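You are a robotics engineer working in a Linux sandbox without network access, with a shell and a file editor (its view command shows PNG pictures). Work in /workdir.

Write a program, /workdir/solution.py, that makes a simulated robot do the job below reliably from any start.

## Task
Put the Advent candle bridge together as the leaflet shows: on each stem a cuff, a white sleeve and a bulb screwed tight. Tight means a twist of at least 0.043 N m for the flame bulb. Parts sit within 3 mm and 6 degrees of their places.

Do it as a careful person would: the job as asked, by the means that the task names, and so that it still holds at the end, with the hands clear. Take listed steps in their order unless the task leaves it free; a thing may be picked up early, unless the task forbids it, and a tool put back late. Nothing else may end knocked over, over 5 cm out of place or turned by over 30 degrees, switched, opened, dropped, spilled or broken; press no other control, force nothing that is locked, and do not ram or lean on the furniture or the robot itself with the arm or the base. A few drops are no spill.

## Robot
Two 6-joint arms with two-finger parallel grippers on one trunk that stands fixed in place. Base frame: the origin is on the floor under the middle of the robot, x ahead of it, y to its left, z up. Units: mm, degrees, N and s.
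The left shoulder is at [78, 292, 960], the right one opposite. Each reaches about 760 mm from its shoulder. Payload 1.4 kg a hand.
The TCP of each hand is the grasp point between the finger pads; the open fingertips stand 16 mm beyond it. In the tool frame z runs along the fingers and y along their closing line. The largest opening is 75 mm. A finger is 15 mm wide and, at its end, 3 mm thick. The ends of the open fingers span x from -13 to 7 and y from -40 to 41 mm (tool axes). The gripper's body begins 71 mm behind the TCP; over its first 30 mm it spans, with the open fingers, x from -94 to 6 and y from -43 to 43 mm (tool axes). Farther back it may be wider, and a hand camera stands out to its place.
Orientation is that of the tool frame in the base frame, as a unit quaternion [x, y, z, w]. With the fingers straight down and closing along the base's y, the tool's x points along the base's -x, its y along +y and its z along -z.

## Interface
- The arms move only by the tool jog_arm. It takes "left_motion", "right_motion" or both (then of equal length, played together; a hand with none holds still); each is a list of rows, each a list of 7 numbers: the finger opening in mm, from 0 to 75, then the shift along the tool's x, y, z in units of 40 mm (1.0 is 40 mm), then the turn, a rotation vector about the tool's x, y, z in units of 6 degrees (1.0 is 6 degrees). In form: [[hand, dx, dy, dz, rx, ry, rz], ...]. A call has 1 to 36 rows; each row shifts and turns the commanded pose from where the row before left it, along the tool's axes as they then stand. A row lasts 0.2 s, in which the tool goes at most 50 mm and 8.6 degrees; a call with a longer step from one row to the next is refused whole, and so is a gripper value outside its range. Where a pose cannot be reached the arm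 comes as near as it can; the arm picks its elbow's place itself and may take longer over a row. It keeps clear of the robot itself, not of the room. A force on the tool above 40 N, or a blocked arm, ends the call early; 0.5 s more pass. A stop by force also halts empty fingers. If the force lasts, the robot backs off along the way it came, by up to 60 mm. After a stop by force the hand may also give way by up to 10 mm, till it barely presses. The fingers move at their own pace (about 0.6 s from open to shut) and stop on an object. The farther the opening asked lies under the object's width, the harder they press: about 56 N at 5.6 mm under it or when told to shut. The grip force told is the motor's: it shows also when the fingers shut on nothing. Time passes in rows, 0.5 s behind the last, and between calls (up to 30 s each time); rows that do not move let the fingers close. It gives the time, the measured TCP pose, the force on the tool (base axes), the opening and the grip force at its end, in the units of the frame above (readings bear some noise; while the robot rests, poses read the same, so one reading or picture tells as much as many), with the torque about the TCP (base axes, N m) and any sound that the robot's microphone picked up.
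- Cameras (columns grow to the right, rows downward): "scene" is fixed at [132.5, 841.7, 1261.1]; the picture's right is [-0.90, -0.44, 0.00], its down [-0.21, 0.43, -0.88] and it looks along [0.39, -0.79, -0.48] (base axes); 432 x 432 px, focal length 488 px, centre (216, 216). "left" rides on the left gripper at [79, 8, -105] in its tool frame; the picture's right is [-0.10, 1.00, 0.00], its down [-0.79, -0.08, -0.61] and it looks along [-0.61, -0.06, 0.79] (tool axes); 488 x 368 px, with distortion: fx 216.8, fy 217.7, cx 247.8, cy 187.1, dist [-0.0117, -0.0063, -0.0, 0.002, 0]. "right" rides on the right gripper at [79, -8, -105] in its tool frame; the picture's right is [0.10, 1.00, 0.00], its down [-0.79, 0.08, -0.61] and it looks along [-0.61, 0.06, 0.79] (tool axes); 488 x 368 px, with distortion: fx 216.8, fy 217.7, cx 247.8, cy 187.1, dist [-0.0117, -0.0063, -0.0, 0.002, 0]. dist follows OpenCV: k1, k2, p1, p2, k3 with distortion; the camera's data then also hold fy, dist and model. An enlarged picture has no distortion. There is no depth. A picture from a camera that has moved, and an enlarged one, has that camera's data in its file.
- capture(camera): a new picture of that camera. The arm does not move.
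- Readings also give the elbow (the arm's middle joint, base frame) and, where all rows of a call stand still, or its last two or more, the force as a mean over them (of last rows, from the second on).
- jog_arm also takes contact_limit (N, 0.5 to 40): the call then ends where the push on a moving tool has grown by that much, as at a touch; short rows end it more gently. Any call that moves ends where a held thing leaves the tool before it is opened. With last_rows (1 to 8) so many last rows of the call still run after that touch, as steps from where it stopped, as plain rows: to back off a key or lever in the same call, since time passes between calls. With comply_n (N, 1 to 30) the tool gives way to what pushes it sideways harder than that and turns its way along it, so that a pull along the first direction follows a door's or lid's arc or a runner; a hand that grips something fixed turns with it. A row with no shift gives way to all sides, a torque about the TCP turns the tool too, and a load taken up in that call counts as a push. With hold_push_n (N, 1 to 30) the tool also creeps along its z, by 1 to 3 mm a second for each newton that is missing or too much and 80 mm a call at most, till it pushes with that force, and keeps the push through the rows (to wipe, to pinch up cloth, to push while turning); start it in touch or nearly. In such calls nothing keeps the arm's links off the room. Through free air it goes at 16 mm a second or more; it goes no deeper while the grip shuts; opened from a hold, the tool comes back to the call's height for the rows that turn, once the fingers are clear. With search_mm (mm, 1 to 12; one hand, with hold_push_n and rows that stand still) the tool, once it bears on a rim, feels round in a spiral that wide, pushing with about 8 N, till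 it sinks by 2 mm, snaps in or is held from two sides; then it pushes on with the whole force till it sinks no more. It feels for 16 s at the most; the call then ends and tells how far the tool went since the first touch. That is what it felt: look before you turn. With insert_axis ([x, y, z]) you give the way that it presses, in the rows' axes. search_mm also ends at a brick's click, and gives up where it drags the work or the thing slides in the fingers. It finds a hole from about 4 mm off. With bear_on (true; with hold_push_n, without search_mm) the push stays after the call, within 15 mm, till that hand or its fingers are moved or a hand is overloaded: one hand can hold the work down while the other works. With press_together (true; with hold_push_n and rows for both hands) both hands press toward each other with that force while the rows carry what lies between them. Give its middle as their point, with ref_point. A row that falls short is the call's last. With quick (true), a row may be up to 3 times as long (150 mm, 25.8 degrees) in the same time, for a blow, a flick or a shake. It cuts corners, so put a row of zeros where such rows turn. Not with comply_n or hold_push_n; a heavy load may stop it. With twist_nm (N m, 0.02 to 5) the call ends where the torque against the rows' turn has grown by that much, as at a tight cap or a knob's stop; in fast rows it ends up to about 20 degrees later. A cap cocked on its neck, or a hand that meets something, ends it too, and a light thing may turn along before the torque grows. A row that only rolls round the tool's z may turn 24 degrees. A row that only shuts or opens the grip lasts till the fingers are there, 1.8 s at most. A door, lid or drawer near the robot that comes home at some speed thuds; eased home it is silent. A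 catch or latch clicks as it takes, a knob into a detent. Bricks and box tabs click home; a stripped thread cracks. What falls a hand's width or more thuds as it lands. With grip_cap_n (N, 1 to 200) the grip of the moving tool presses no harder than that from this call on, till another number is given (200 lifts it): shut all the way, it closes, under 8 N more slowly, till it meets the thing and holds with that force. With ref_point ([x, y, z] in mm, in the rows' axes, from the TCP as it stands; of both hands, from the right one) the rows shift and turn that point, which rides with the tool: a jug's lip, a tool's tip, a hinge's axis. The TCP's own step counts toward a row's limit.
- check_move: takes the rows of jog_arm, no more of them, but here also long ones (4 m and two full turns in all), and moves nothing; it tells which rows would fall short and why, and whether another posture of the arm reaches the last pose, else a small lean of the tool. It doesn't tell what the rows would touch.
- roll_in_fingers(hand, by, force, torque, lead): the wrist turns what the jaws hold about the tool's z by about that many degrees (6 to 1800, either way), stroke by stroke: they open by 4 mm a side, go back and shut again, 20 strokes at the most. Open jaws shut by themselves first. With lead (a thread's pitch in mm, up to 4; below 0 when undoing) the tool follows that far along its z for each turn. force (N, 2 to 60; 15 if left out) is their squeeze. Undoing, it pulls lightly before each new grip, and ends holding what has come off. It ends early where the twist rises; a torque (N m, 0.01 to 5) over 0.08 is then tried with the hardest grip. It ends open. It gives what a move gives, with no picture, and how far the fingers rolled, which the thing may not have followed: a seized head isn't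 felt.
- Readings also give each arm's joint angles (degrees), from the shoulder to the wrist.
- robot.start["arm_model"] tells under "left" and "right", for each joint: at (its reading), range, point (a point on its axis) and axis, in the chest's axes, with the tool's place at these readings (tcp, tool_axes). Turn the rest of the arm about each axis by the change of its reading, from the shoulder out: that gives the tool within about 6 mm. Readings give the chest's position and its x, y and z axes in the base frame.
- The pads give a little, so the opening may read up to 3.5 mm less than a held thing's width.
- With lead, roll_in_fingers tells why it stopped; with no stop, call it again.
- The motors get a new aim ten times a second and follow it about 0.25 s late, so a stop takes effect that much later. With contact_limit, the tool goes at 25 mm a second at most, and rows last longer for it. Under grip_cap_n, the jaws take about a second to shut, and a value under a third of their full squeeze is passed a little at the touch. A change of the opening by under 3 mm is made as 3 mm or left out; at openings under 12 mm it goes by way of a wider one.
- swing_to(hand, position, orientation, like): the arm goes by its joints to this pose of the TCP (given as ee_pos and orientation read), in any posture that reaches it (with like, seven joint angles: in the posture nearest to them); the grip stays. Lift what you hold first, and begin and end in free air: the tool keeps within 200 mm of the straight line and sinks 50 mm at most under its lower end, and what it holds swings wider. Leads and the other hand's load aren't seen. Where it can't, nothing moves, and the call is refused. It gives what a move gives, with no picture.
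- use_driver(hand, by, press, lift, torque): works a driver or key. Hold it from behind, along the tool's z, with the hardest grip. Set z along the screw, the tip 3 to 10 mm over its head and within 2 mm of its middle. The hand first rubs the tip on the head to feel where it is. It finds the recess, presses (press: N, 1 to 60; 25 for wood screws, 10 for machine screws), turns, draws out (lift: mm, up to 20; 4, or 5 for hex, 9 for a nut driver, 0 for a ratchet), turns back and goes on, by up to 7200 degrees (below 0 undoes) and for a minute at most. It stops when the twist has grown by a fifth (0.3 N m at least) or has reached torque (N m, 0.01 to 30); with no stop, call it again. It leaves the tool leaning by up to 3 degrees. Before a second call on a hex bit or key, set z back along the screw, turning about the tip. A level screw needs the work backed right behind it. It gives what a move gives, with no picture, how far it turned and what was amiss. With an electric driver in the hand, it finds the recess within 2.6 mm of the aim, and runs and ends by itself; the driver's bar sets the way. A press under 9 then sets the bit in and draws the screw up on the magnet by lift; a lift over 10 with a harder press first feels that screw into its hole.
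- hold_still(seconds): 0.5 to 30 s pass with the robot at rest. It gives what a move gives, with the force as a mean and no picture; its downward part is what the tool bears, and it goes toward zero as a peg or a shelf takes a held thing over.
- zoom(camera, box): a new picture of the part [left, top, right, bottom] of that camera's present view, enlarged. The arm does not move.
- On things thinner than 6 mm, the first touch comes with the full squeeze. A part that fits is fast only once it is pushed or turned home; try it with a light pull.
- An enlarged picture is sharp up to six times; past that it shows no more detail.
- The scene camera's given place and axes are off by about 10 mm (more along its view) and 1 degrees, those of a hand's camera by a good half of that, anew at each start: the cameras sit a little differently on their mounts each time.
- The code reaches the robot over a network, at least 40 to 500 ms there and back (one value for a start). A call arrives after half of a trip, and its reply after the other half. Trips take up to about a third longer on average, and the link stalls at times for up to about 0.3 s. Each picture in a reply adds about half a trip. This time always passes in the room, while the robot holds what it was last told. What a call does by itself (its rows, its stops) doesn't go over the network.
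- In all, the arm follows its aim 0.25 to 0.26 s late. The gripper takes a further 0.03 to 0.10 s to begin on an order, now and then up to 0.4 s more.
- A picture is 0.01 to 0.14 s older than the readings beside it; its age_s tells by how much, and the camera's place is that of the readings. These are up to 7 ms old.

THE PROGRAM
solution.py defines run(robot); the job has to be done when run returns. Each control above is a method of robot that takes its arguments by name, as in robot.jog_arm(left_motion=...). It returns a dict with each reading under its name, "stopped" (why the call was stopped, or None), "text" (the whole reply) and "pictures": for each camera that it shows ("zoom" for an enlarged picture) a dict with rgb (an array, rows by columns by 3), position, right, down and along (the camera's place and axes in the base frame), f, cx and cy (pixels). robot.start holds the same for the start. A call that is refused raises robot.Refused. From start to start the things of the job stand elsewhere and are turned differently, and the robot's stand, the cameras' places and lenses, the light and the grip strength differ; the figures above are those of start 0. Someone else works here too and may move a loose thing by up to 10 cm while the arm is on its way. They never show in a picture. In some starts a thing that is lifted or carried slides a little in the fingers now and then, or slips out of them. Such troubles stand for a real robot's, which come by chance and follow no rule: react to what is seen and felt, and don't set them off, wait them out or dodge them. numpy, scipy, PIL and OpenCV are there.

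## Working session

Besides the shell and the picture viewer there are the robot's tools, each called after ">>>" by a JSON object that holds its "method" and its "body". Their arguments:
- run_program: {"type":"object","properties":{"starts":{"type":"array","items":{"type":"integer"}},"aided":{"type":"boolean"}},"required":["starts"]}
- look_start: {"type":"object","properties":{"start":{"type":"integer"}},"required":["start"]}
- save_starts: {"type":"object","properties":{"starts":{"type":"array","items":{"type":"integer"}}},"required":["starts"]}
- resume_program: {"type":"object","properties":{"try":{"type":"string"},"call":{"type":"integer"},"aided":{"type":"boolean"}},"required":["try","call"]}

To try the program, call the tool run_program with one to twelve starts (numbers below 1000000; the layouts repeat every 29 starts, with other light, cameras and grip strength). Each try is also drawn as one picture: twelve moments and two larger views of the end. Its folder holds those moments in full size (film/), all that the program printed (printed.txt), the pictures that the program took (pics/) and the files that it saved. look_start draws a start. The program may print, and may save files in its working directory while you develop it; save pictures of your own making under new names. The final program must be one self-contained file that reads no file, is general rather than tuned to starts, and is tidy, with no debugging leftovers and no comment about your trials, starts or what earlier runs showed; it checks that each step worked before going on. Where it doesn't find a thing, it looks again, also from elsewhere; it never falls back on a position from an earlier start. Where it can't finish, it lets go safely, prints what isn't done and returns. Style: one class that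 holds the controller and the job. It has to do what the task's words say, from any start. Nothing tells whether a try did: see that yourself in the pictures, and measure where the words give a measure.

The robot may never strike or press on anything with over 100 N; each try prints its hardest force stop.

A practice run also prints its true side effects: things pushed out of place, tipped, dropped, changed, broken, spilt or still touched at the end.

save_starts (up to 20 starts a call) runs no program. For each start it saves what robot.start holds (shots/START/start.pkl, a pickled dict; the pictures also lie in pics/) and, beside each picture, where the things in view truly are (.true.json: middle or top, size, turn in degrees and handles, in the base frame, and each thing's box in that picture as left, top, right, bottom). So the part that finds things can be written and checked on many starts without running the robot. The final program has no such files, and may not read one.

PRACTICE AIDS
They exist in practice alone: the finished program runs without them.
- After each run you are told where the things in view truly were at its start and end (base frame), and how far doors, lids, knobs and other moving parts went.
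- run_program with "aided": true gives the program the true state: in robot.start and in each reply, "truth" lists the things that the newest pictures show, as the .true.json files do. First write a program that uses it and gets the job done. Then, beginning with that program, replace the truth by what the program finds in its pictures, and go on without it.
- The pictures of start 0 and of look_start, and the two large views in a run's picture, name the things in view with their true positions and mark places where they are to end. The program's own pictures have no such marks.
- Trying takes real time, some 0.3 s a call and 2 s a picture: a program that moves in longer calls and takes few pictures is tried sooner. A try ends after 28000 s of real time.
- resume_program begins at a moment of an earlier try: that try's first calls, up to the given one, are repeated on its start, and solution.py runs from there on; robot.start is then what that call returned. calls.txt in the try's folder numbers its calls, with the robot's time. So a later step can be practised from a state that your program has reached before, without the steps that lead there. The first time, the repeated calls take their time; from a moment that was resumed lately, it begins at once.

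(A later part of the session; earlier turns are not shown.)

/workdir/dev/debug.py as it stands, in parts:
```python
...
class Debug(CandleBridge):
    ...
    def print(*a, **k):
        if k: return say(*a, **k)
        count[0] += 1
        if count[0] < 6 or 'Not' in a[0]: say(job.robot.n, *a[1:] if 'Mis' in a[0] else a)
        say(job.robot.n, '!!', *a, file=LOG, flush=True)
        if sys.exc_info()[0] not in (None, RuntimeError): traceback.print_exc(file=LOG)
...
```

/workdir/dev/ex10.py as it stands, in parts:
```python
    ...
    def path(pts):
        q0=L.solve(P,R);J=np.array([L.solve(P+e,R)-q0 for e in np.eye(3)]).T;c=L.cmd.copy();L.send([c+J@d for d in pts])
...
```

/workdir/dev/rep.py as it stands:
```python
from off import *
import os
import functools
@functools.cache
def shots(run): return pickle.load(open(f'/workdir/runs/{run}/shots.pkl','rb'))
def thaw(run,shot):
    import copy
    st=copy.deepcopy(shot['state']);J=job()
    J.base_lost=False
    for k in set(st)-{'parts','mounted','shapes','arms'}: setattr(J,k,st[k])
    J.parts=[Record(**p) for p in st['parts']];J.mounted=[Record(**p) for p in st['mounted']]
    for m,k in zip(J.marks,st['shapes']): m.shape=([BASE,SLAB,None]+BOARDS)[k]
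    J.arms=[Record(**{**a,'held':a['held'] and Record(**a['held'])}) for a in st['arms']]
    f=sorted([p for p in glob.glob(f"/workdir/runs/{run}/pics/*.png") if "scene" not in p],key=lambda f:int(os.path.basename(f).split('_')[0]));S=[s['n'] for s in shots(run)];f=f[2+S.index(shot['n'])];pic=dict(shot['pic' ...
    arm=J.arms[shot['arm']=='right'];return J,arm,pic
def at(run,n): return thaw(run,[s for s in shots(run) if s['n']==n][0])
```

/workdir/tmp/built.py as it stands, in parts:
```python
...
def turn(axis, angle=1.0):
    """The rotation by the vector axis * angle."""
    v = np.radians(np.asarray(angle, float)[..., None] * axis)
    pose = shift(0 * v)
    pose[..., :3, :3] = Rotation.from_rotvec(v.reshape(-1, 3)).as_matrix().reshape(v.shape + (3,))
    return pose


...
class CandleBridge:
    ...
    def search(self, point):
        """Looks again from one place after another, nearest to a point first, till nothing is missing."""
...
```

```bash
cd /workdir/dev && export OMP_NUM_THREADS=1; cat > ib0.py <<'EOF'
# insert checks: collect the wide + zoom shots of each in_socket call
from rep import *
import re
def cases():
    for r in sorted(glob.glob('/workdir/runs/02[6-9]_*')+glob.glob('/workdir/runs/03*')):
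        run=os.path.basename(r)
        if not os.path.exists(r+'/log.txt'): continue
        L=open(r+'/log.txt').read().split('\n')
        for i,l in enumerate(L):
            if 'MOUNT bulb' in l: az=float(l.split()[6]);stem=int(l.split()[3])
            if 'INSERT bulb' in l:
                v=[np.array(x.split(),float) for x in re.findall(r'\[([^]]*)\]',l)];w=l.split()
                if len(v)<3: continue
                fell=w[5]=='True' and any('not on its stem' in x for x in L[i:i+9])
                yield Record(run=run,n=int(w[0]),lean=int(w[4]),said=w[5]=='True',tool=v[0],miss=v[1],true=v[2],tilt=int(re.search(r' t(\d+)',l).group(1)),az=az,stem=stem,fell=fell,q=float(L[i-1].split()[2]))
if __name__=='__main__':
    C=list(cases());print(len(C))
    for c in C: R=turn(Z,-c.az)[:3,:3];c.m=R@c.miss;c.t=R@c.true;c.tl=R@c.tool
    for top in (0,1):
        G=[c for c in C if (c.lean<0)==top and c.true[2]==23 and c.tilt<2]
        print('top',top,'clean in',len(G),'said',sum(c.said for c in G),'miss mean',np.mean([c.m for c in G],0),'sd',np.std([c.m for c in G],0),'max side',max(abs(c.m[1]) for c in G).round(1),'tool',np.mean([c.tl for c in G],0),np.std([c.tl for c in G],0))
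        for c in C:
            if (c.lean<0)==top and not(c.true[2]==23 and c.tilt<2 and c.said): print('  ',c.run[2:],c.n,c.lean,c.said,'FELL' if c.fell else '','q',c.q,'tool',c.tl.round(1),'miss',c.m.round(1),'true',c.t.round(0),c.tilt)
EOF
python ib0.py
```

```text
168
top 0 clean in 95 said 85 miss mean [ 0.19  0.06 -1.22] sd [1.69 0.32 1.28] max side 1.3 tool [-0.43 -0.04 -5.07] [1.35 0.64 0.66]
   6_start14 694 71 False  q 0.69 tool [ 1.7  0.7 -1.9] miss [1.7 0.7 1.4] true [ 6.  1. 26.] 7
   6_start14 704 72 False  q 0.72 tool [ 0.8  0.1 -4. ] miss [-1.   0.7  1.3] true [ 3.  1. 26.] 7
   6_start14 712 71 False  q 0.77 tool [ 2.1 -0.2 -2. ] miss [ 0.6 -0.4  2.1] true [ 7.  0. 26.] 1
   6_start14 724 72 False  q 0.67 tool [ 1.4  0.7 -2.4] miss [1.3 1.1 1.4] true [ 6.  1. 26.] 6
   6_start14 737 72 False  q 0.71 tool [ 1.6  0.4 -3.1] miss [-1.4  0.8  0.9] true [ 3.  1. 26.] 9
   6_start14 746 74 False  q 0.63 tool [ 2.3 -0.4 -3.5] miss [ 6.2 -0.6  0.1] true [12. -0. 25.] 6
   6_start15 545 55 False  q 0.55 tool [ 2.4 -1.1 -3.4] miss [-1.1  0.   0.9] true [ 2.  1. 24.] 7
   6_start17 710 58 False  q 0.57 tool [-1.7  1.3 -5.3] miss [ 0.8 -0.  -1.6] true [ 1. -0. 23.] 0
   6_start17 735 56 True  q 0.73 tool [-4.7 -1.8 -3.4] miss [0.4 1.  1.7] true [ 2.  1. 25.] 3
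   6_start19 530 46 True  q 0.46 tool [-0.8 -0.9 -3.8] miss [ 0.3 -0.4  0.2] true [-1. -0. 23.] 6
   6_start22 422 75 False  q 0.68 tool [ 1.5  0.3 -3.5] miss [-1.6  0.3  0.1] true [-2. -1. 24.] 7
   6_start22 430 76 True  q 0.69 tool [ 2.   0.5 -6.2] miss [-1.   0.  -0.9] true [ 0. -1. 25.] 6
   6_start4 701 57 False  q 0.47 tool [ 1.7  0.1 -1.8] miss [ 4.7 -1.   2.2] true [ 1. -1. 25.] 2
   7_start23 506 86 True  q 0.6 tool [-0.6 -1.1 -3.2] miss [ 1.7 -1.   0.6] true [-0. -2. 25.] 2
   7_start24 498 72 True FELL q 0.46 tool [ 0.6  0.2 -5.1] miss [1.2 1.4 1.4] true [-0.  2. 25.] 3
   7_start24 545 58 False  q 0.6 tool [ 1.4 -0.  -2.3] miss [5.2 0.  1.4] true [ 3. -2. 26.] 4
   7_start27 509 66 False  q 0.58 tool [-0.1  0.3 -2.7] miss [ 0.2 -0.1  1.4] true [ 2.  0. 25.] 2
   7_start27 688 77 False  q 0.61 tool [ 0.4  0.1 -5.7] miss [ 2.2  0.1 -3.4] true [ 0. -0. 23.] 0
   7_start27 697 73 False  q 0.53 tool [ 0.9 -0.9 -2.4] miss [-1.1 -0.7  1. ] true [-1.  0. 25.] 2
   7_start28 435 77 True FELL q 0.69 tool [ 1.  -0.7 -5.6] miss [ 1.4 -0.6 -2.2] true [ 4.  1. 25.] 5
   7_start28 479 75 False  q 0.49 tool [-0.3 -0.3 -6.5] miss [ 1.2 -0.4 -2.6] true [ 1.  0. 23.] 0
   7_start28 661 72 False  q 0.49 tool [-0.2  1.  -2.6] miss [0.6 3.2 2.6] true [-2.  2. 26.] 3
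   7_start28 757 56 False  q 0.55 tool [ 2.6 -0.5 -2.2] miss [-3.8 -1.8  3. ] true [-1. -2. 26.] 3
   7_start28 768 55 True FELL q 0.55 tool [ 0.6 -0.9 -3.5] miss [-0.4 -1.6  2.1] true [ 1. -4. 26.] 4
   7_start28 822 58 False  q 0.62 tool [ 4.3 -1.6 -1.1] miss [ 6.2 -1.7  2.1] true [ 6. -1. 26.] 2
   7_start58 440 67 False  q 0.57 tool [ 1.7 -0.8 -4.4] miss [ 0.9  0.7 -0.1] true [-0.  0. 24.] 2
   7_start58 451 57 False  q 0.6 tool [ 2.1  0.4 -1.1] miss [ 0.5 -0.2  2.1] true [ 1. -0. 26.] 7
   7_start60 611 84 False  q 0.66 tool [ 1.3  0.1 -5.1] miss [ 1.6  0.1 -3. ] true [ 0. -1. 23.] 0
   7_start60 720 71 False  q 0.76 tool [ 0.8 -0.2 -2.9] miss [1.4 0.  1. ] true [ 7. -1. 26.] 6
   7_start60 728 71 False  q 0.78 tool [ 2.4 -0.4 -2.8] miss [ 0.8 -0.5  1.1] true [ 6. -1. 26.] 6
   7_start60 737 72 False  q 0.67 tool [ 2.2  0.7 -2.8] miss [4.3 1.2 0.5] true [10.  0. 26.] 7
   7_start60 748 72 False  q 0.68 tool [ 2.1 -1.3 -2.9] miss [ 1.7 -1.2  0.4] true [ 7. -2. 26.] 7
   7_start60 760 70 False  q 0.76 tool [ 2.1 -1.6 -2.7] miss [-1.7 -1.4  0.9] true [ 3. -2. 26.] 7
   7_start60 770 72 False  q 0.65 tool [ 1.4  0.1 -4. ] miss [ 6.  -0.1 -0.3] true [11. -1. 25.] 7
   7_start60 891 61 False  q 0.67 tool [ 0.4  0.1 -5.4] miss [-0.2  0.1 -5. ] true [ 0.  0. 23.] 0
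   7_start68 547 81 False  q 0.47 tool [ 2.  -0.2 -4.5] miss [ 4.2 -0.7 -2.2] true [-0. -1. 23.] 0
   7_start68 743 89 False  q 0.61 tool [ 1.3  0.6 -4. ] miss [ 0.6  1.3 -4. ] true [-1. -0. 23.] 1
   7_start68 752 92 False  q 0.64 tool [-0.5  0.2 -2. ] miss [-2.6  0.3  3.2] true [-5.  0. 26.] 2
   7_start68 762 90 False  q 0.64 tool [ 0.6  0.4 -2.3] miss [ 1.3  0.8 -2.9] true [ 3.  0. 25.] 2
   7_start68 775 91 False  q 0.66 tool [-0.4  0.2 -5.7] miss [-1.1 -0.1 -5.3] true [ 1.  0. 23.] 0
   7_start68 784 93 False  q 0.5 tool [ 0.6  2.1 -1.2] miss [-5.   2.2  2.6] true [-3.  2. 26.] 2
   7_start68 796 84 False  q 0.61 tool [-2.4 -0.2 -4.5] miss [-0.2  0.4 -4.8] true [-0. -0. 23.] 0
   7_start76 430 72 True  q 0.58 tool [ 0.3 -0.3 -5.6] miss [ 1.3 -0.1 -0.2] true [-1. -0. 23.] 6
   7_start84 530 94 False  q 0.63 tool [ 0.5 -0.3 -3.1] miss [-1.  -0.9  1.2] true [-0.  0. 25.] 3
   7_start84 540 92 False  q 0.67 tool [ 0.8  0.  -5.4] miss [ 0.2  0.1 -3.8] true [-0.  0. 23.] 0
top 1 clean in 29 said 25 miss mean [1.08 0.1  1.4 ] sd [1.44 0.32 1.7 ] max side 1.2 tool [ 0.56  0.04 -2.79] [1.3  0.94 1.93]
   6_start12 614 -65 False  q 0.65 tool [ 2.2  1.4 -1.6] miss [ 4.6 -0.5  2.3] true [-0. -0. 23.] 0
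   6_start17 613 -54 False  q 0.49 tool [ 1.8 -0.1 -0.9] miss [4.7 0.3 4.1] true [ 2. -0. 23.] 7
   6_start17 624 -57 False  q 0.45 tool [-1.8  1.9  5.3] miss [0.8 1.5 6.9] true [-5.  2. 26.] 2
   6_start17 634 -53 False  q 0.64 tool [-0.4  0.5 -1.6] miss [3.7 0.3 4.9] true [ 1. -0. 23.] 0
   6_start17 647 -50 False  q 0.6 tool [-1.3  2.2  2.1] miss [-4.7  2.8  8.6] true [-5.  3. 26.] 6
   6_start17 657 -53 False  q 0.53 tool [-3.5 -0.7 -1.4] miss [-12.7  -0.8  -2.3] true [-14.  -1.  17.] 4
   6_start17 667 -54 False  q 0.64 tool [-2.6  0.1 -1.1] miss [3.8 0.4 4.9] true [-0. -0. 23.] 0
   7_start58 726 -56 False  q 0.64 tool [1.9 1.6 2.6] miss [5.8 1.2 7.1] true [-0. -0. 23.] 0
   7_start58 739 -51 False  q 0.52 tool [-2.1  2.6  5.3] miss [-8.8  1.5  9.3] true [-11.   1.  26.] 5
   7_start58 749 -53 False  q 0.56 tool [-2.   2.1  6.1] miss [-6.8  0.7  7.7] true [-7.  1. 25.] 7
   7_start58 756 -49 False  q 0.54 tool [-1.4  2.3  3.8] miss [-6.7  1.4  9.1] true [-7.  1. 25.] 9
   7_start58 766 -54 False  q 0.58 tool [-2.9  3.7 -0.9] miss [-12.4   3.3  -2.2] true [-15.   2.  17.] 6
   7_start58 778 -57 False  q 0.5 tool [-0.6  2.5  7.4] miss [ 4.1  3.2 11.7] true [-5.  2. 26.] 6
```

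```bash
cd /workdir && wc -l src/*.py && cat src/e_class.py
```

```text
  196 src/a_head.py
  101 src/b_shapes.py
  281 src/c_vision.py
  118 src/d_room.py
   47 src/e_class.py
   63 src/f_model.py
  230 src/g_see.py
  252 src/h_plan.py
   99 src/i_move.py
  188 src/j_look.py
  291 src/k_job.py
 1866 total

# ------------------------------------------------------------------ the job

LIFT = 65       # above a loose part, to look at it and to leave with it
HOVER = 10      # between a held part and its stem while the camera compares them
RETREAT = 50    # above a stem, to come to it and to leave it
STAGING = 9     # what a plan is charged for setting a part down to take it anew
SHOVE = 24      # how far a part is pushed when the fingers can't get round it
# The camera is least sure of distance, so further tries at a stem aim farther and nearer.
PROBES = (-0.7, -3, 1.8, -0.7, -5, 4)
# How a part may have moved in the fingers: along its axis, tilted between the pads, tilted sideways.
SLIPS = [*product((0, -6, 6), (0, -12, 12, -30, 30), (0,)), *product((0, 8), (0,), (-12, 12)),
         (-12, 0, 0), (12, 0, 0)]
PAD = np.array([-1.5, 0, 6])    # the spot of the pads that holds a part
SCREW_SQUEEZE = 24              # the pads then slip on a bulb at about three times TIGHT
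TIGHT = 0.043
# Stations of the left tool (x, y, z, azimuth, lean), which the right one mirrors.
PARKING = (230, 520, 1000, 50, 10)
PASSING = (330, 260, 1030, 0, 20)
FAREWELL = (290, 215, 1030, -45, 18)
SURVEY = ((330, 130, 960, -15, 8), (400, 240, 960, -80, -15), (380, 40, 955, -105, 5), (370, 130, 960, 50, 10),
          (500, 290, 950, -10, 22), (430, 350, 955, 95, -10), (430, 480, 955, -85, -20), (330, 450, 960, 15, 0))


class CandleBridge:
    """Controls both arms and does the job. A step that goes wrong raises RuntimeError."""

    def __init__(self, robot):
        self.robot = robot
        self.reply = robot.start
        self.arms = [Record(name=name, side=side, slots=slice(30 * k, 30 * k + 30),
                            mount=shift([60, 300 * side, 960]), stray=np.eye(4), parked=False,
                            held=None, load=0.0, opening=75)
                     for k, (name, side) in enumerate((('left', 1), ('right', -1)))]
        self.marks = [Record(shape=None, slots=slice(60 + 3 * k, 63 + 3 * k)) for k in range(3)]
        self.base, *self.boards = self.marks
        self.mean = np.zeros(69)
        self.information = np.diag(np.r_[ARM_DOUBT, ARM_DOUBT, np.ones(9)] ** -2.0)
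        self.base_lost = True
        self.amiss = False
        self.task = None
        self.misses = 0
        self.searches = 0
        self.parts = []
        self.mounted = []
        self.rim = np.array([[-1.0, 0, 200]])
        self.leaflet = stand(on_table([600, 0, 0]), 1400)
```

```bash
cd /workdir && cat src/h_plan.py
```

```text
    # -------------------------------------------------------------- planning

    def obstacles(self, but=None):
        """All that an arm must not touch; while the base is lost, all that is lower than it."""
        if self.base_lost:
            return [ROBOT_BEAM, block(shift([550, 0, TABLE]), (320, 800, 200 if self.mounted else 170))]
        found = [ROBOT_BEAM, self.leaflet]
        for mark in besides(self.marks, but):
            found += blocks_of(mark.shape, self.pose_of(mark)) if mark.shape else []
        return found + [block(part.pose, (KINDS[part.kind].radius, KINDS[part.kind].half))
                        for part in besides(self.parts + self.mounted, but)]

    def clearance(self, arm, q, opening, obstacles, held=None):
        """How near the arm, and what it holds, comes to the table and the obstacles."""
        poses = self.arm_poses(arm, q)
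        groups = [(poses[link], balls) for link, balls in ARM_BALLS] + [(poses[6], HAND_BALLS)]
        groups += [(poses[6] @ shift(np.multiply.outer(side * np.asarray(opening) / 2, Y)), FINGER_BALLS * [1, side, 1, 1])
                   for side in (-1, 1)]
        if held:
            groups.append((poses[6] @ held.grip, part_balls(held.kind)))
        centres = np.concatenate([carry(pose, balls[:, :3]) for pose, balls in groups], -2)
        radii = np.concatenate([balls[:, 3] for _, balls in groups])
        return (np.minimum(distance(obstacles, centres), centres[..., 2] - TABLE) - radii).min(-1)

    def route(self, arm, start, goal):
        """A clear path of the joints: straight if it may be, else raised at the shoulder."""
        obstacles, opening = self.obstacles(), self.reply[arm.name + '_opening']
        ends = self.clearance(arm, np.array([start, goal]), opening, obstacles, arm.held) - 1
        home = self.solve(arm, posted(arm, PASSING))
        best = (-np.inf, None)
        for via, (up, down) in product(([], [home]), sorted(product((0, 8, 16, 28), repeat=2), key=sum)):
            corners = [start, start - up * np.eye(6)[1], *via, goal - down * np.eye(6)[1], goal]
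            path = np.vstack([np.linspace(a, b, int(np.ceil(norm((b - a) / [2, 2, 2, 5, 5, 7]))) + 1)[1:]
                              for a, b in zip(corners, corners[1:])] + [goal])
            points = place(links(np.vstack([start, path]))[6])
            wanted = np.minimum(np.minimum(ends[0] + norm(points[1:] - points[0]) / 5,
                                           ends[1] + norm(points[1:] - points[-1]) / 5), 18)
            slack = (self.clearance(arm, path, opening, obstacles, arm.held) - wanted).min()
            best = max(best, (slack, path), key=first)
            if slack >= 0:
                break
        return best[1]

    def rate(self, arm, poses, lifts, opening=None, obstacles=None):
        """What it costs to have the tool in each of the poses, lifted by each of the lifts;
        infinite where the arm can't, or would touch one of the obstacles."""
        q = self.solve(arm, lifted(poses, np.array(lifts, float)[:, None]))
        room = leeway(q).min(0)
        cost = np.where(room > 3, 12 / np.maximum(room, 1), np.inf)
        for layer, lift in zip(q, lifts):
            fine = np.isfinite(cost)
            if obstacles and fine.any():
                gap = self.clearance(arm, layer[fine], np.broadcast_to(opening, cost.shape)[fine], obstacles)
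                cost[fine] += np.where(gap > min(0.8 + lift / 12, 5), 3 / np.maximum(gap, 1) ** 1.5, np.inf)
        return cost

    def rate_descent(self, arm, poses, opening, obstacles):
        """Like rate, for coming down to poses in which the fingertips may be close to the table."""
        cost = self.rate(arm, poses, (0,), opening, obstacles)
        fine = np.isfinite(cost)
        if fine.any():
            opening = np.broadcast_to(opening, cost.shape)[fine]
            cost[fine] = self.rate(arm, poses[fine], (3, 10, 22, 40, LIFT), opening, obstacles)
        return cost

    def best_grasp(self, parts, stem, arms, now=None):
        """The best grasp of one of the parts, with regard to mounting it afterwards. With the
        tool's pose now, grasps near it are preferred."""
        best = Record(cost=np.inf)
        for part, arm in product(parts, arms):
            ways, onward = grasps(part.kind, part.pose), {}
            cost = ways.costs + detour(now, ways.poses)
            cost += self.rate_descent(arm, ways.poses, ways.openings, self.obstacles(part))
            for k in np.argsort(cost):
                if cost[k] >= best.cost:
                    break
                grip = ways.grips[k]
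                key = (*np.round(axis_of(grip)[::2] * 12), *np.round(place(grip) / 5))
                if key not in onward:
                    onward[key] = min(self.mounting(arm, part.kind, grip, stem).cost, STAGING)
                if cost[k] + onward[key] < best.cost:
                    best = Record(cost=cost[k] + onward[key], arm=arm, part=part, pose=ways.poses[k],
                                  opening=ways.openings[k], grip=grip, askew=ways.askew[k], push=None)
        return best

    def best_shove(self, parts, arms, now=None):
        """The best way to push one of the parts with shut fingers to where it can be grasped."""
        best = Record(cost=np.inf)
        azimuth, lean, roll = combos(range(-180, 180, 15), range(-15, 61, 15), (0, 90, -90))
        tools = fingertips(azimuth, lean, roll)
        for part, arm, angle in product(parts, arms, range(0, 360, 45)):
            size, obstacles, balls = KINDS[part.kind], self.obstacles(part), part_balls(part.kind)
            lying = slope(axis_of(part.pose)) > 45
            way = turn(Z, heading(axis_of(part.pose)) + angle)[:3, 0]
            steps = np.linspace(0, SHOVE, 4)[:, None, None] * way
            gaps = (distance(obstacles, carry(part.pose, balls[:, :3]) + steps + 2 * Z) - balls[:, 3]).min(1)
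            moved = shift(SHOVE * way) @ part.pose
            if (lying and angle % 90 or gaps.min() < min(gaps[0], 0) - 1
                    or self.inland(place(moved)) < min(self.inland(place(part.pose)), 60)):
                continue
            endways = lying and angle % 180 == 0
            start = place(part.pose) - ((size.half if endways else size.radius) + 9) * way
            push = (SHOVE + 6) * way
            rise = self.floor(start + post(6, 0, 0)[:, None] + steps[:, 0]).max() + 1.2 - start[2]
            poses = shift(start + rise * Z) @ tools
            cost = self.rate_descent(arm, poses, 0, self.obstacles()) + self.rate_descent(
                arm, shift(push) @ poses, 0, obstacles)
            cost += detour(now, poses) + abs(lean - 15) / 30 + abs(roll) / 60 + 2 * endways + max(rise, 0) / 2
            if cost.min() < best.cost and rise < 0.75 * size.radius:
                ways = grasps(part.kind, self.rested(part.kind, moved))
                cost += min((ways.costs + self.rate_descent(arm, ways.poses, ways.openings, obstacles)).min(), 15)
                if cost.min() < best.cost:
                    best = Record(cost=cost.min(), arm=arm, part=part, pose=poses[cost.argmin()], opening=0,
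                                  push=push, moved=moved)
        return best

    def choose(self, parts, stem, arms, now=None):
        """A grasp of one of the parts, or a shove if grasping is too awkward or has failed twice."""
        grasp = self.best_grasp(parts, stem, arms, now)
        if grasp.cost > STAGING + 9 or self.misses > 1:
            shove = self.best_shove(parts, arms, now)
            if shove.cost < min(grasp.cost + 9 * self.misses, 40):
                return shove
        return grasp

    def over_stem(self, kind, grip, stem, azimuth):
        """The tool poses at which a held part just touches the top of a stem."""
        pose = inverse(grip)
        pose = turn(Z, azimuth + 90 - heading(pose[:3, 1])) @ pose
        return shift(place(self.on_stem(stem, KINDS[kind].half))) @ pose

    def mounting(self, arm, kind, grip, stem):
        """The best way to set a held part on a stem: its cost, the azimuth, and the grip with
        the right end up."""
        size, azimuth, obstacles = KINDS[kind], np.arange(-180.0, 180, 6), self.obstacles()
        ways = []
        for end in [grip] if kind == 'bulb' else [grip, grip @ turn(Y, 180)]:
            poses = lifted(self.over_stem(kind, end, stem, azimuth), -size.depth)
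            cost = np.maximum(self.rate(arm, poses, (0, size.depth + RETREAT), 2 * size.radius + 12, obstacles),
                              self.rate(arm, poses, (0, size.depth), 2 * size.radius, obstacles))
            if kind == 'bulb' and from_top(end):    # its sinking in is then harder to make out
                cost += 1.5 + max(slope(-axis_of(end)) - 62, 0) / 5
            ways.append(Record(cost=cost.min(), azimuth=azimuth[cost.argmin()], grip=end))
        return min(ways, key=lambda way: way.cost)

    def resting_place(self, arm, stem):
        """The tool pose in which to set the held part down, so that it can be taken in a better way."""
        held, obstacles = arm.held, self.obstacles()
        x, y = combos(range(290, 600, 22), range(-620, 621, 22))
        spots = np.column_stack([x, y, 0 * x])
        spots[:, 2] = self.floor(spots)
        around = spots[:, None] + np.vstack([post(radius, 5, 5)[:28:2] for radius in (14, 28, 42)])
        spots = spots[(distance(obstacles, around).min(1) > 4.5) & (self.inland(spots) > 45)
                      & (np.ptp(self.floor(around), axis=1) == 0)]
        slopes = (95, -95) if held.kind == 'bulb' else (0, 180, 90, -90)
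        upright = inverse(held.grip)
        upright = turn(Z, 90 - heading(upright[:3, 1])) @ upright
        tilt = min(slopes[:2] if held.kind in CUFFS else slopes, key=lambda a: axis_of(turn(Y, a) @ upright)[2])
        rest = along(np.zeros(3), axis_of(turn(Y, tilt)))
        rise = shift(-carry(rest, KINDS[held.kind].shape.points)[:, 2].min() * Z)
        frames = (shift(spots)[:, None] @ turn(Z, np.arange(-180, 180, 20)) @ rise).reshape(-1, 4, 4)
        # Where the hand would meet the table, the part is let go a little tilted.
        lean = np.degrees(np.arctan2(*(axis_of(turn(Y, tilt) @ upright)[::2] * [1, -1])))
        excess = lean - np.clip(lean, -45, 45)
        poses = lifted(frames @ turn(Y, tilt + excess) @ upright, abs(excess) / 3)
        cost = self.rate(arm, poses, (0, LIFT))
        frames, poses, cost = (values[np.isfinite(cost)] for values in (frames, poses, cost))
        ways = grasps(held.kind, rest)
        tips = place(rise @ ways.poses @ shift(FINGERTIP))
        extra = ways.costs + 9 * (tips[:, 2] < 1.2)
        plain = np.flatnonzero(extra < extra.min() + 0.45)
        options = []
        for other, k in product(self.arms, plain[::len(plain) // 40 + 1]):
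            onward = min(self.mounting(other, held.kind, ways.grips[k], stem).cost, STAGING + 3 * (other is arm))
            total = cost + onward + self.rate(other, frames @ ways.poses[k], (0, LIFT))
            options += [(total[n], other, k, n) for n in np.argsort(total)[:60:3]]
        best = (np.inf, None)
        for total, other, k, n in sorted(options, key=first)[:300]:
            if total < best[0]:
                total += self.rate(arm, poses[n:n + 1], (4, 20, LIFT), ways.openings[k], obstacles)[0]
                retake = self.rate(other, frames[n:n + 1] @ ways.poses[k], (4, 20, LIFT), ways.openings[k], obstacles)
                best = min(best, (total + min(retake[0], STAGING), poses[n]), key=first)
        return best[1]

    def viewpoints(self, arm, part):
        """Yields two arms and tool poses, well apart, for a look at a part on its stem from the side."""
        azimuth, lean, far = combos(range(-180, 180, 15), (25, 40) if part.kind == 'bulb' else (5, 20), (60, 100))
        seat = self.on_stem(part.stem, KINDS[part.kind].seat)
        poses = tool_at(place(seat), azimuth, lean) @ shift(far[:, None] * [0.5, 0, -1])
        costs = np.array([self.rate(other, poses, (0, 30), 60, self.obstacles()) + (other is not arm)
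                          for other in self.arms])
        costs += far / 100 + 4 * (turn(Z, azimuth)[:, :3, 0] @ seat[:3, 0]) ** 2
        for _ in range(2):
            which, k = np.unravel_index(costs.argmin(), costs.shape)
            if costs[which, k] < np.inf:
                yield self.arms[which], poses[k]
            costs[:, abs(wrap(azimuth - azimuth[k])) < 25] = np.inf

    def stroke(self, arm, bulb):
        """The best sweep in which the arm can turn a bulb: its lean, its ends and its cost."""
        leans, azimuths = np.arange(-10, 61, 5), np.arange(170, -171, -10)
        lean, azimuth = combos(leans, azimuths)
        poses, obstacles = self.at_bulb(bulb, azimuth, lean), self.obstacles(bulb)
        cost = np.maximum(*(self.rate(arm, poses, (0,), opening, obstacles) for opening in (16, 32))).reshape(len(leans), -1)
        entry = self.rate(arm, poses, (15, 30, RETREAT), 32, obstacles).reshape(len(leans), -1)
        return min((Record(arm=arm, lean=leans[row], start=azimuths[k], end=azimuths[k + steps],
                           cost=cost[row, k:k + steps + 1].max() + entry[row, k] + 30 / steps + abs(leans[row]) / 15)
                    for row, k, steps in product(range(len(leans)), range(len(azimuths)), range(3, 16))
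                    if k + steps < len(azimuths)), key=lambda way: way.cost)

    def at_bulb(self, bulb, azimuth, lean):
        """The tool poses that hold a bulb in its socket by its widest part."""
        return tool_at(place(self.on_stem(bulb.stem, 16)), azimuth, lean) @ shift(-PAD)

    def awkwardness(self, spots):
        """How hard the stems would be to work at, with the base at these spots."""
        poses = on_table(spots)
        reach = np.array([carry(poses, STEM_TOPS)[..., :2] - place(arm.mount)[:2] for arm in self.arms])
        nearer, farther = np.sort(norm(reach), 0)
        in_line = abs((unit(reach) * poses[..., None, :2, 0]).sum(-1))
        cost = ((np.maximum(nearer - 440, 0) / 80) ** 2 + (np.maximum(340 - nearer, 0) / 50) ** 2
                + np.maximum(farther - 520, 0) / 300 * [0, 1, 2, 1, 0]
                + np.where(norm(reach[0]) < norm(reach[1]), *in_line) ** 4 * np.maximum(nearer - 400, 0) / 200)
        return cost.sum(-1) + (np.maximum(375 - carry(poses, STEM_TOPS)[..., 0], 0) ** 2).sum(-1) / 4000

    def base_move(self):
        """How to bring the base to a handier spot, if that is worth it: the arm, the tool's pose
        on the base, and the spot."""
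        here, obstacles = self.mean[self.base.slots], self.obstacles(self.base)
        x, y, angle = combos(range(330, 540, 15), range(-240, 241, 20), range(-80, 81, 10))
        spots = np.column_stack([x, here[1] + y, here[2] + angle])
        cost = self.awkwardness(spots) + norm(spots[:, :2] - here[:2]) / 300 + abs(angle) / 150 + 1.5
        worth = cost < self.awkwardness(here)
        spots, cost = spots[worth], cost[worth]
        plate = np.array(list(product(np.linspace(-162, 162, 19), (-40, -20, 0, 20, 40), [4.0])))
        plates = carry(on_table(spots), plate)
        cost += np.where((distance(obstacles, plates).min(1) > 12) & (self.inland(plates).min(1) > 20), 0, np.inf)
        for part in self.parts:
            cost += np.maximum(75 - norm(plates - place(part.pose)).min(1), 0) / 40
        azimuth, lean = combos(range(-180, 180, 10), (20, 30, 40))
        grips = tool_at(STEM_TOPS[2] - 33 * Z, azimuth, lean)
        starts = [self.rate(arm, on_table(here) @ grips, (0, 30, LIFT), 45, self.obstacles()) for arm in self.arms]
        for k in np.argsort(cost)[:300]:
            path = on_table(np.linspace(here, spots[k], 13))
            if cost[k] < self.awkwardness(here) and distance(obstacles, carry(path[1:], plate + 12 * Z)).min() > 7:
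                ways = [start + (40 - lean) / 20 + self.rate(arm, path[6] @ grips, (20,))
                        + self.rate(arm, path[-1] @ grips, (0, LIFT), 45, obstacles) for arm, start in zip(self.arms, starts)]
                if np.min(ways) < 6:
                    which, way = np.unravel_index(np.argmin(ways), np.shape(ways))
                    return self.arms[which], grips[way], spots[k]
        return None
```

```bash
cd /workdir && cat src/k_job.py
```

```text
    # -------------------------------------------------------------- the steps

    def bring_base(self):
        """Carries the base by its middle stem to where both arms can work at it; tells if it was there."""
        move = self.base_move()
        if move is None:
            return True
        arm, grip, spot = move
        self.travel(arm, lifted(self.pose_of(self.base) @ grip, LIFT), 45)
        before = self.pose_of(self.base)
        self.watch(arm)
        start, end = self.pose_of(self.base) @ grip, on_table(spot) @ grip
        if norm(twist(inverse(before) @ self.pose_of(self.base))) > 10:
            return False
        self.settle(arm, start, 1.5)
        self.grip(arm, 0)
        if not self.grips(arm, STEM_RADIUS):
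            raise RuntimeError('the fingers missed the stem')
        self.bear(arm, BASE_MASS)
        for pose, step in ((lifted(start, 17), 5), (lifted(end, 17), 8), (end, 4)):
            self.slide(arm, pose, step)
            if not self.grips(arm, STEM_RADIUS):
                raise RuntimeError('the base has slipped out')
        self.bear(arm, 0)
        self.grip(arm, 45)
        self.loosen(self.base, 5, spot)
        self.rise(arm, LIFT)
        self.watch(arm)
        return False

    def line_up(self, kind, stem):
        """Brings a tool over a loose part, and plans anew from a close look till the plan holds."""
        way = None
        for _ in range(5):
            parts = [part for part in self.parts if part.kind == kind]
            if not way or way.cost == np.inf:
                way = self.choose(parts, stem, self.arms)
            if way.cost == np.inf:
                self.parts = besides(self.parts, *parts)
                raise RuntimeError(f'no {KINDS[kind].name} is in sight and within reach')
            arm, part = way.arm, way.part
            self.travel(arm, lifted(way.pose, LIFT), way.opening)
            way = self.review(arm, part) and self.choose([part], stem, [arm], self.tool(arm))
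            if way and way.cost < np.inf and detour(self.tool(arm), way.pose[None]) < 1.3:
                return way
        raise RuntimeError(f'the {KINDS[kind].name} could not be lined up')

    def fetch(self, kind, stem):
        """Picks up the part that suits the stem best, or shoves or turns it so that this can be done."""
        way = self.line_up(kind, stem)
        arm, size = way.arm, KINDS[kind]
        arm.opening = way.opening
        self.slide(arm, lifted(way.pose, 45))
        self.settle(arm, lifted(way.pose, 18), 2)
        self.settle(arm, lifted(way.pose, -0.5), 1.8)
        if way.push is not None:
            self.slide(arm, shift(way.push) @ way.pose, 3)
            way.part.pose, self.misses = way.moved, 0
            self.rise(arm, LIFT)
            return
        taken = inverse(self.tool(arm)) @ way.pose @ way.grip
        self.grip(arm, 0, size.squeeze)
        self.misses += 1
        if not self.grips(arm, size.radius):
            raise RuntimeError(f'the fingers missed the {size.name}')
        if way.askew:   # it has turned into line, but may not be held well
            way.part.pose, self.misses = self.rested(kind, way.pose @ way.grip), 0
            self.grip(arm, 2 * size.radius + 14)
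            self.rise(arm, LIFT)
            return
        arm.held = Record(kind=kind, grip=taken, taken=taken, quality=0, refused=False)
        self.parts = besides(self.parts, way.part)
        self.slide(arm, lifted(way.pose, LIFT))
        self.watch(arm)
        self.misses = 0

    def let_go(self, arm):
        """Relaxes the arm, opens the fingers and lifts them clear."""
        held, arm.held = arm.held, None
        self.slide(arm, self.tool(arm))
        self.grip(arm, 2 * KINDS[held.kind].radius + 12)

    def set_down(self, arm, stem):
        """Lays the held part where it can be taken in a better way."""
        held, pose = arm.held, self.resting_place(arm, stem)
        if pose is None:
            raise RuntimeError('there is no room to set a part down')
        self.travel(arm, lifted(pose, LIFT))
        self.watch(arm)
        lying = pose @ held.grip
        drop = shift(place(self.rested(held.kind, lying)) - place(lying))
        self.slide(arm, lifted(drop @ pose, 12))
        self.settle(arm, drop @ pose, 1.2)
        self.let_go(arm)
        self.parts.append(Record(kind=held.kind, pose=along(place(drop @ lying), axis_of(lying))))
        self.rise(arm, LIFT)

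    def insert(self, arm, stem, touching):
        """Feels the held part onto or into the stem from just above it; tells if it went."""
        self.settle(arm, lifted(touching, 4))
        self.circle_down(arm, touching, 9 if from_top(arm.held.grip) else 6.5)
        self.loosen(self.base, 1)
        if arm.held.kind == 'bulb':
            return self.in_socket(arm, stem, place(touching)[2] - place(self.tool(arm))[2])
        for depth in (7, 14, KINDS[arm.held.kind].depth):
            goal = place(touching)[2] - depth
            self.slide(arm, lifted(self.tool(arm), goal - place(self.tool(arm))[2]), 5)
            if place(self.tool(arm))[2] > goal + 4.5:
                return False
        return True

    def mount(self, arm, stem, way):
        """Sets the held part on the stem."""
        held, size = arm.held, KINDS[arm.held.kind]
        if way.grip is not held.grip:
            held.grip, held.taken = way.grip, held.taken @ turn(Y, 180)

        def above(height):
            return lifted(self.over_stem(held.kind, held.grip, stem, way.azimuth), height)

        self.travel(arm, above(RETREAT))
        self.watch(arm)
        for probe in PROBES:
            if np.isinf(self.rate(arm, above(0)[None], (-size.depth, HOVER), 2 * size.radius, self.obstacles())):
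                raise RuntimeError(f'the {size.name} has to be brought up another way')
            self.settle(arm, above(HOVER), 2)
            self.watch(arm)
            if self.insert(arm, stem, shift(probe * turn(Z, way.azimuth)[:3, 0]) @ above(0)):
                break
        else:
            held.refused = True
            raise RuntimeError(f'the {size.name} does not go onto its stem')
        self.let_go(arm)
        self.note(held.kind, stem, size.seat + THREAD * (held.kind == 'bulb'))
        self.rise(arm, size.depth + RETREAT)

    def check(self, part):
        """Looks if a bulb stands in its socket, or if another part has come down to its seat."""
        size = KINDS[part.kind]
        if part.kind == 'bulb':
            self.confirm(part, size.half)
        elif self.confirm(part, size.seat + 3.5):
            part.height, part.done = size.seat, True

    def press(self, part):
        """Pushes a cuff or a sleeve down that has stuck on its stem, the fingers astride the stem."""
        size, part.seen = KINDS[part.kind], False
        poses = shift(place(self.on_stem(part.stem, size.seat + size.half))) @ fingertips(
            *combos(range(-180, 180, 10), (0, 15, 30, 45), (0,)))
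        clear = RETREAT - size.seat - size.half
        costs = [self.rate(arm, poses, (4, clear / 2, clear), size.radius + 8, self.obstacles(part)) for arm in self.arms]
        if np.min(costs) == np.inf:
            raise RuntimeError(f'no arm can press the {size.name} down')
        which, k = np.unravel_index(np.argmin(costs), np.shape(costs))
        arm = self.arms[which]
        self.travel(arm, lifted(poses[k], clear), size.radius + 8)
        self.watch(arm)
        self.settle(arm, lifted(poses[k], part.height - size.seat + 8))
        for sunk in np.arange(part.height - size.seat, -3, -6):
            self.circle_down(arm, lifted(poses[k], sunk), 5)
            if place(self.tool(arm))[2] > place(poses[k])[2] + sunk + 6:
                break
        self.slide(arm, lifted(poses[k], clear))

    def turn_bulb(self, arm, poses):
        """Grips a bulb, turns it through the poses and lets it go; gives the twist at the end."""
        self.grip(arm, 0, SCREW_SQUEEZE)
        if not self.grips(arm, KINDS['bulb'].radius):
            raise RuntimeError('the bulb is not in its socket')
        try:
            self.trace(arm, poses, 2)
            felt = self.reply[arm.name + '_ft_torque'][2]
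        except RuntimeError as stop:
            if 'left the tool' not in str(stop):
                raise
            felt = 4 * TIGHT    # the bulb has stayed behind, so the pads have slipped on it
        self.grip(arm, 32)
        return felt

    def screw(self, bulb):
        """Turns a bulb home in strokes, till the fingers slip on it with more twist than it needs."""
        bulb.seen = False
        way = min((self.stroke(arm, bulb) for arm in self.arms), key=lambda way: way.cost)
        if way.cost == np.inf:
            raise RuntimeError('no arm can turn the bulb')
        arm, sweep = way.arm, way.start - way.end
        self.travel(arm, lifted(self.at_bulb(bulb, way.start, way.lean), RETREAT), 32)
        self.watch(arm)
        poses = self.at_bulb(bulb, np.linspace(way.start, way.end, int(sweep / 7.2) + 2), way.lean)
        sinking = lifted(poses, -np.linspace(0.5, 1 + PITCH * sweep / 360, len(poses)))
        self.settle(arm, poses[0])
        while True:
            bulb.turns += sweep / 360
            bulb.twists.append((bulb.turns, self.turn_bulb(arm, sinking[1:])))
            free = [felt for turns, felt in bulb.twists if turns < THREAD / PITCH - 0.3]
            home = [felt for turns, felt in bulb.twists if turns > THREAD / PITCH + 0.2]
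            risen = len(home) > 1 and np.mean(home) > np.mean(free) + 1.3 * TIGHT
            if risen or len(home) > 4:
                break
            self.trace(arm, poses[-2::-1])
            self.anchor(arm)
        bulb.turns, bulb.twists = 0, []
        self.loosen(self.base, 1)
        self.rise(arm, RETREAT)
        if not self.confirm(bulb, KINDS['bulb'].seat + THREAD * (0.65 if risen else 0.4)):
            raise RuntimeError('the bulb is not screwed home')
        bulb.height, bulb.done = KINDS['bulb'].seat, True

    def install(self, kind, stem):
        """Takes the next step towards having a part of this kind home on the stem; tells if it was."""
        self.task = kind, stem
        part, arm = self.seated(kind, stem), self.holding()
        if arm:
            way = self.mounting(arm, arm.held.kind, arm.held.grip, stem)
            if part or arm.held.kind != kind or arm.held.refused or way.cost > STAGING + 3:
                self.set_down(arm, stem)
            else:
                self.mount(arm, stem, way)
        elif not part:
            self.fetch(kind, stem)
        elif part.done:
            return True
        elif not part.seen:
            self.check(part)
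        elif kind == 'bulb':
            self.screw(part)
        else:
            self.press(part)
        return False

    def recover(self):
        """After a mishap: gets the hand clear, and looks for what has gone astray."""
        arm, self.amiss = self.at_work(), False
        if arm.load:
            self.bear(arm, 0)
            self.base_lost = True
        if arm.held and not self.grips(arm, KINDS[arm.held.kind].radius):
            arm.held = None
        elif not arm.held:
            self.grip(arm, min(self.reply[arm.name + '_opening'] + 12, 75))
        self.rise(arm, LIFT)
        self.search(place(self.tool(arm)))

    def persist(self, step, mishaps):
        """Repeats a step till it says that it is done, mending up to so many mishaps on the way."""
        for _ in range(3 * mishaps + 3):
            try:
                if self.amiss:
                    self.recover()
                if step() is not False:
                    return True
            except (RuntimeError, ValueError, self.robot.Refused) as trouble:
                print('Mishap:', trouble)
                self.amiss, mishaps = True, mishaps - 1
                if mishaps < 0:
                    break
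        return False

    def assemble(self):
        """Mounts the parts in the leaflet's order, leaving out stems whose lower part is missing."""
        self.persist(lambda: self.search(np.array([450, 0, TABLE])), 2)
        failed = set()
        for kind, size in KINDS.items():
            if kind != 'bulb':
                self.persist(self.bring_base, 2)
            for stem in size.stems:
                if stem in failed or not self.persist(lambda: self.install(kind, stem), 9):
                    failed.add(stem)
                    print(f'Not done: the {size.name} on stem {stem + 1}')

    def finish(self):
        """Lays down what a hand still holds, and takes the hands up and away."""
        if self.holding():
            self.set_down(self.holding(), 2)
        for arm in sorted(self.arms, key=lambda arm: arm.parked):
            self.park(arm, FAREWELL)

    def run(self):
        for arm in self.arms:
            arm.aim = self.readings(arm)
            self.anchor(arm)
        if self.persist(self.survey, 3):
            self.assemble()
        else:
            print('Not done: the base was not found, so nothing is mounted')
        self.persist(self.finish, 3)


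def run(robot):
    CandleBridge(robot).run()
```

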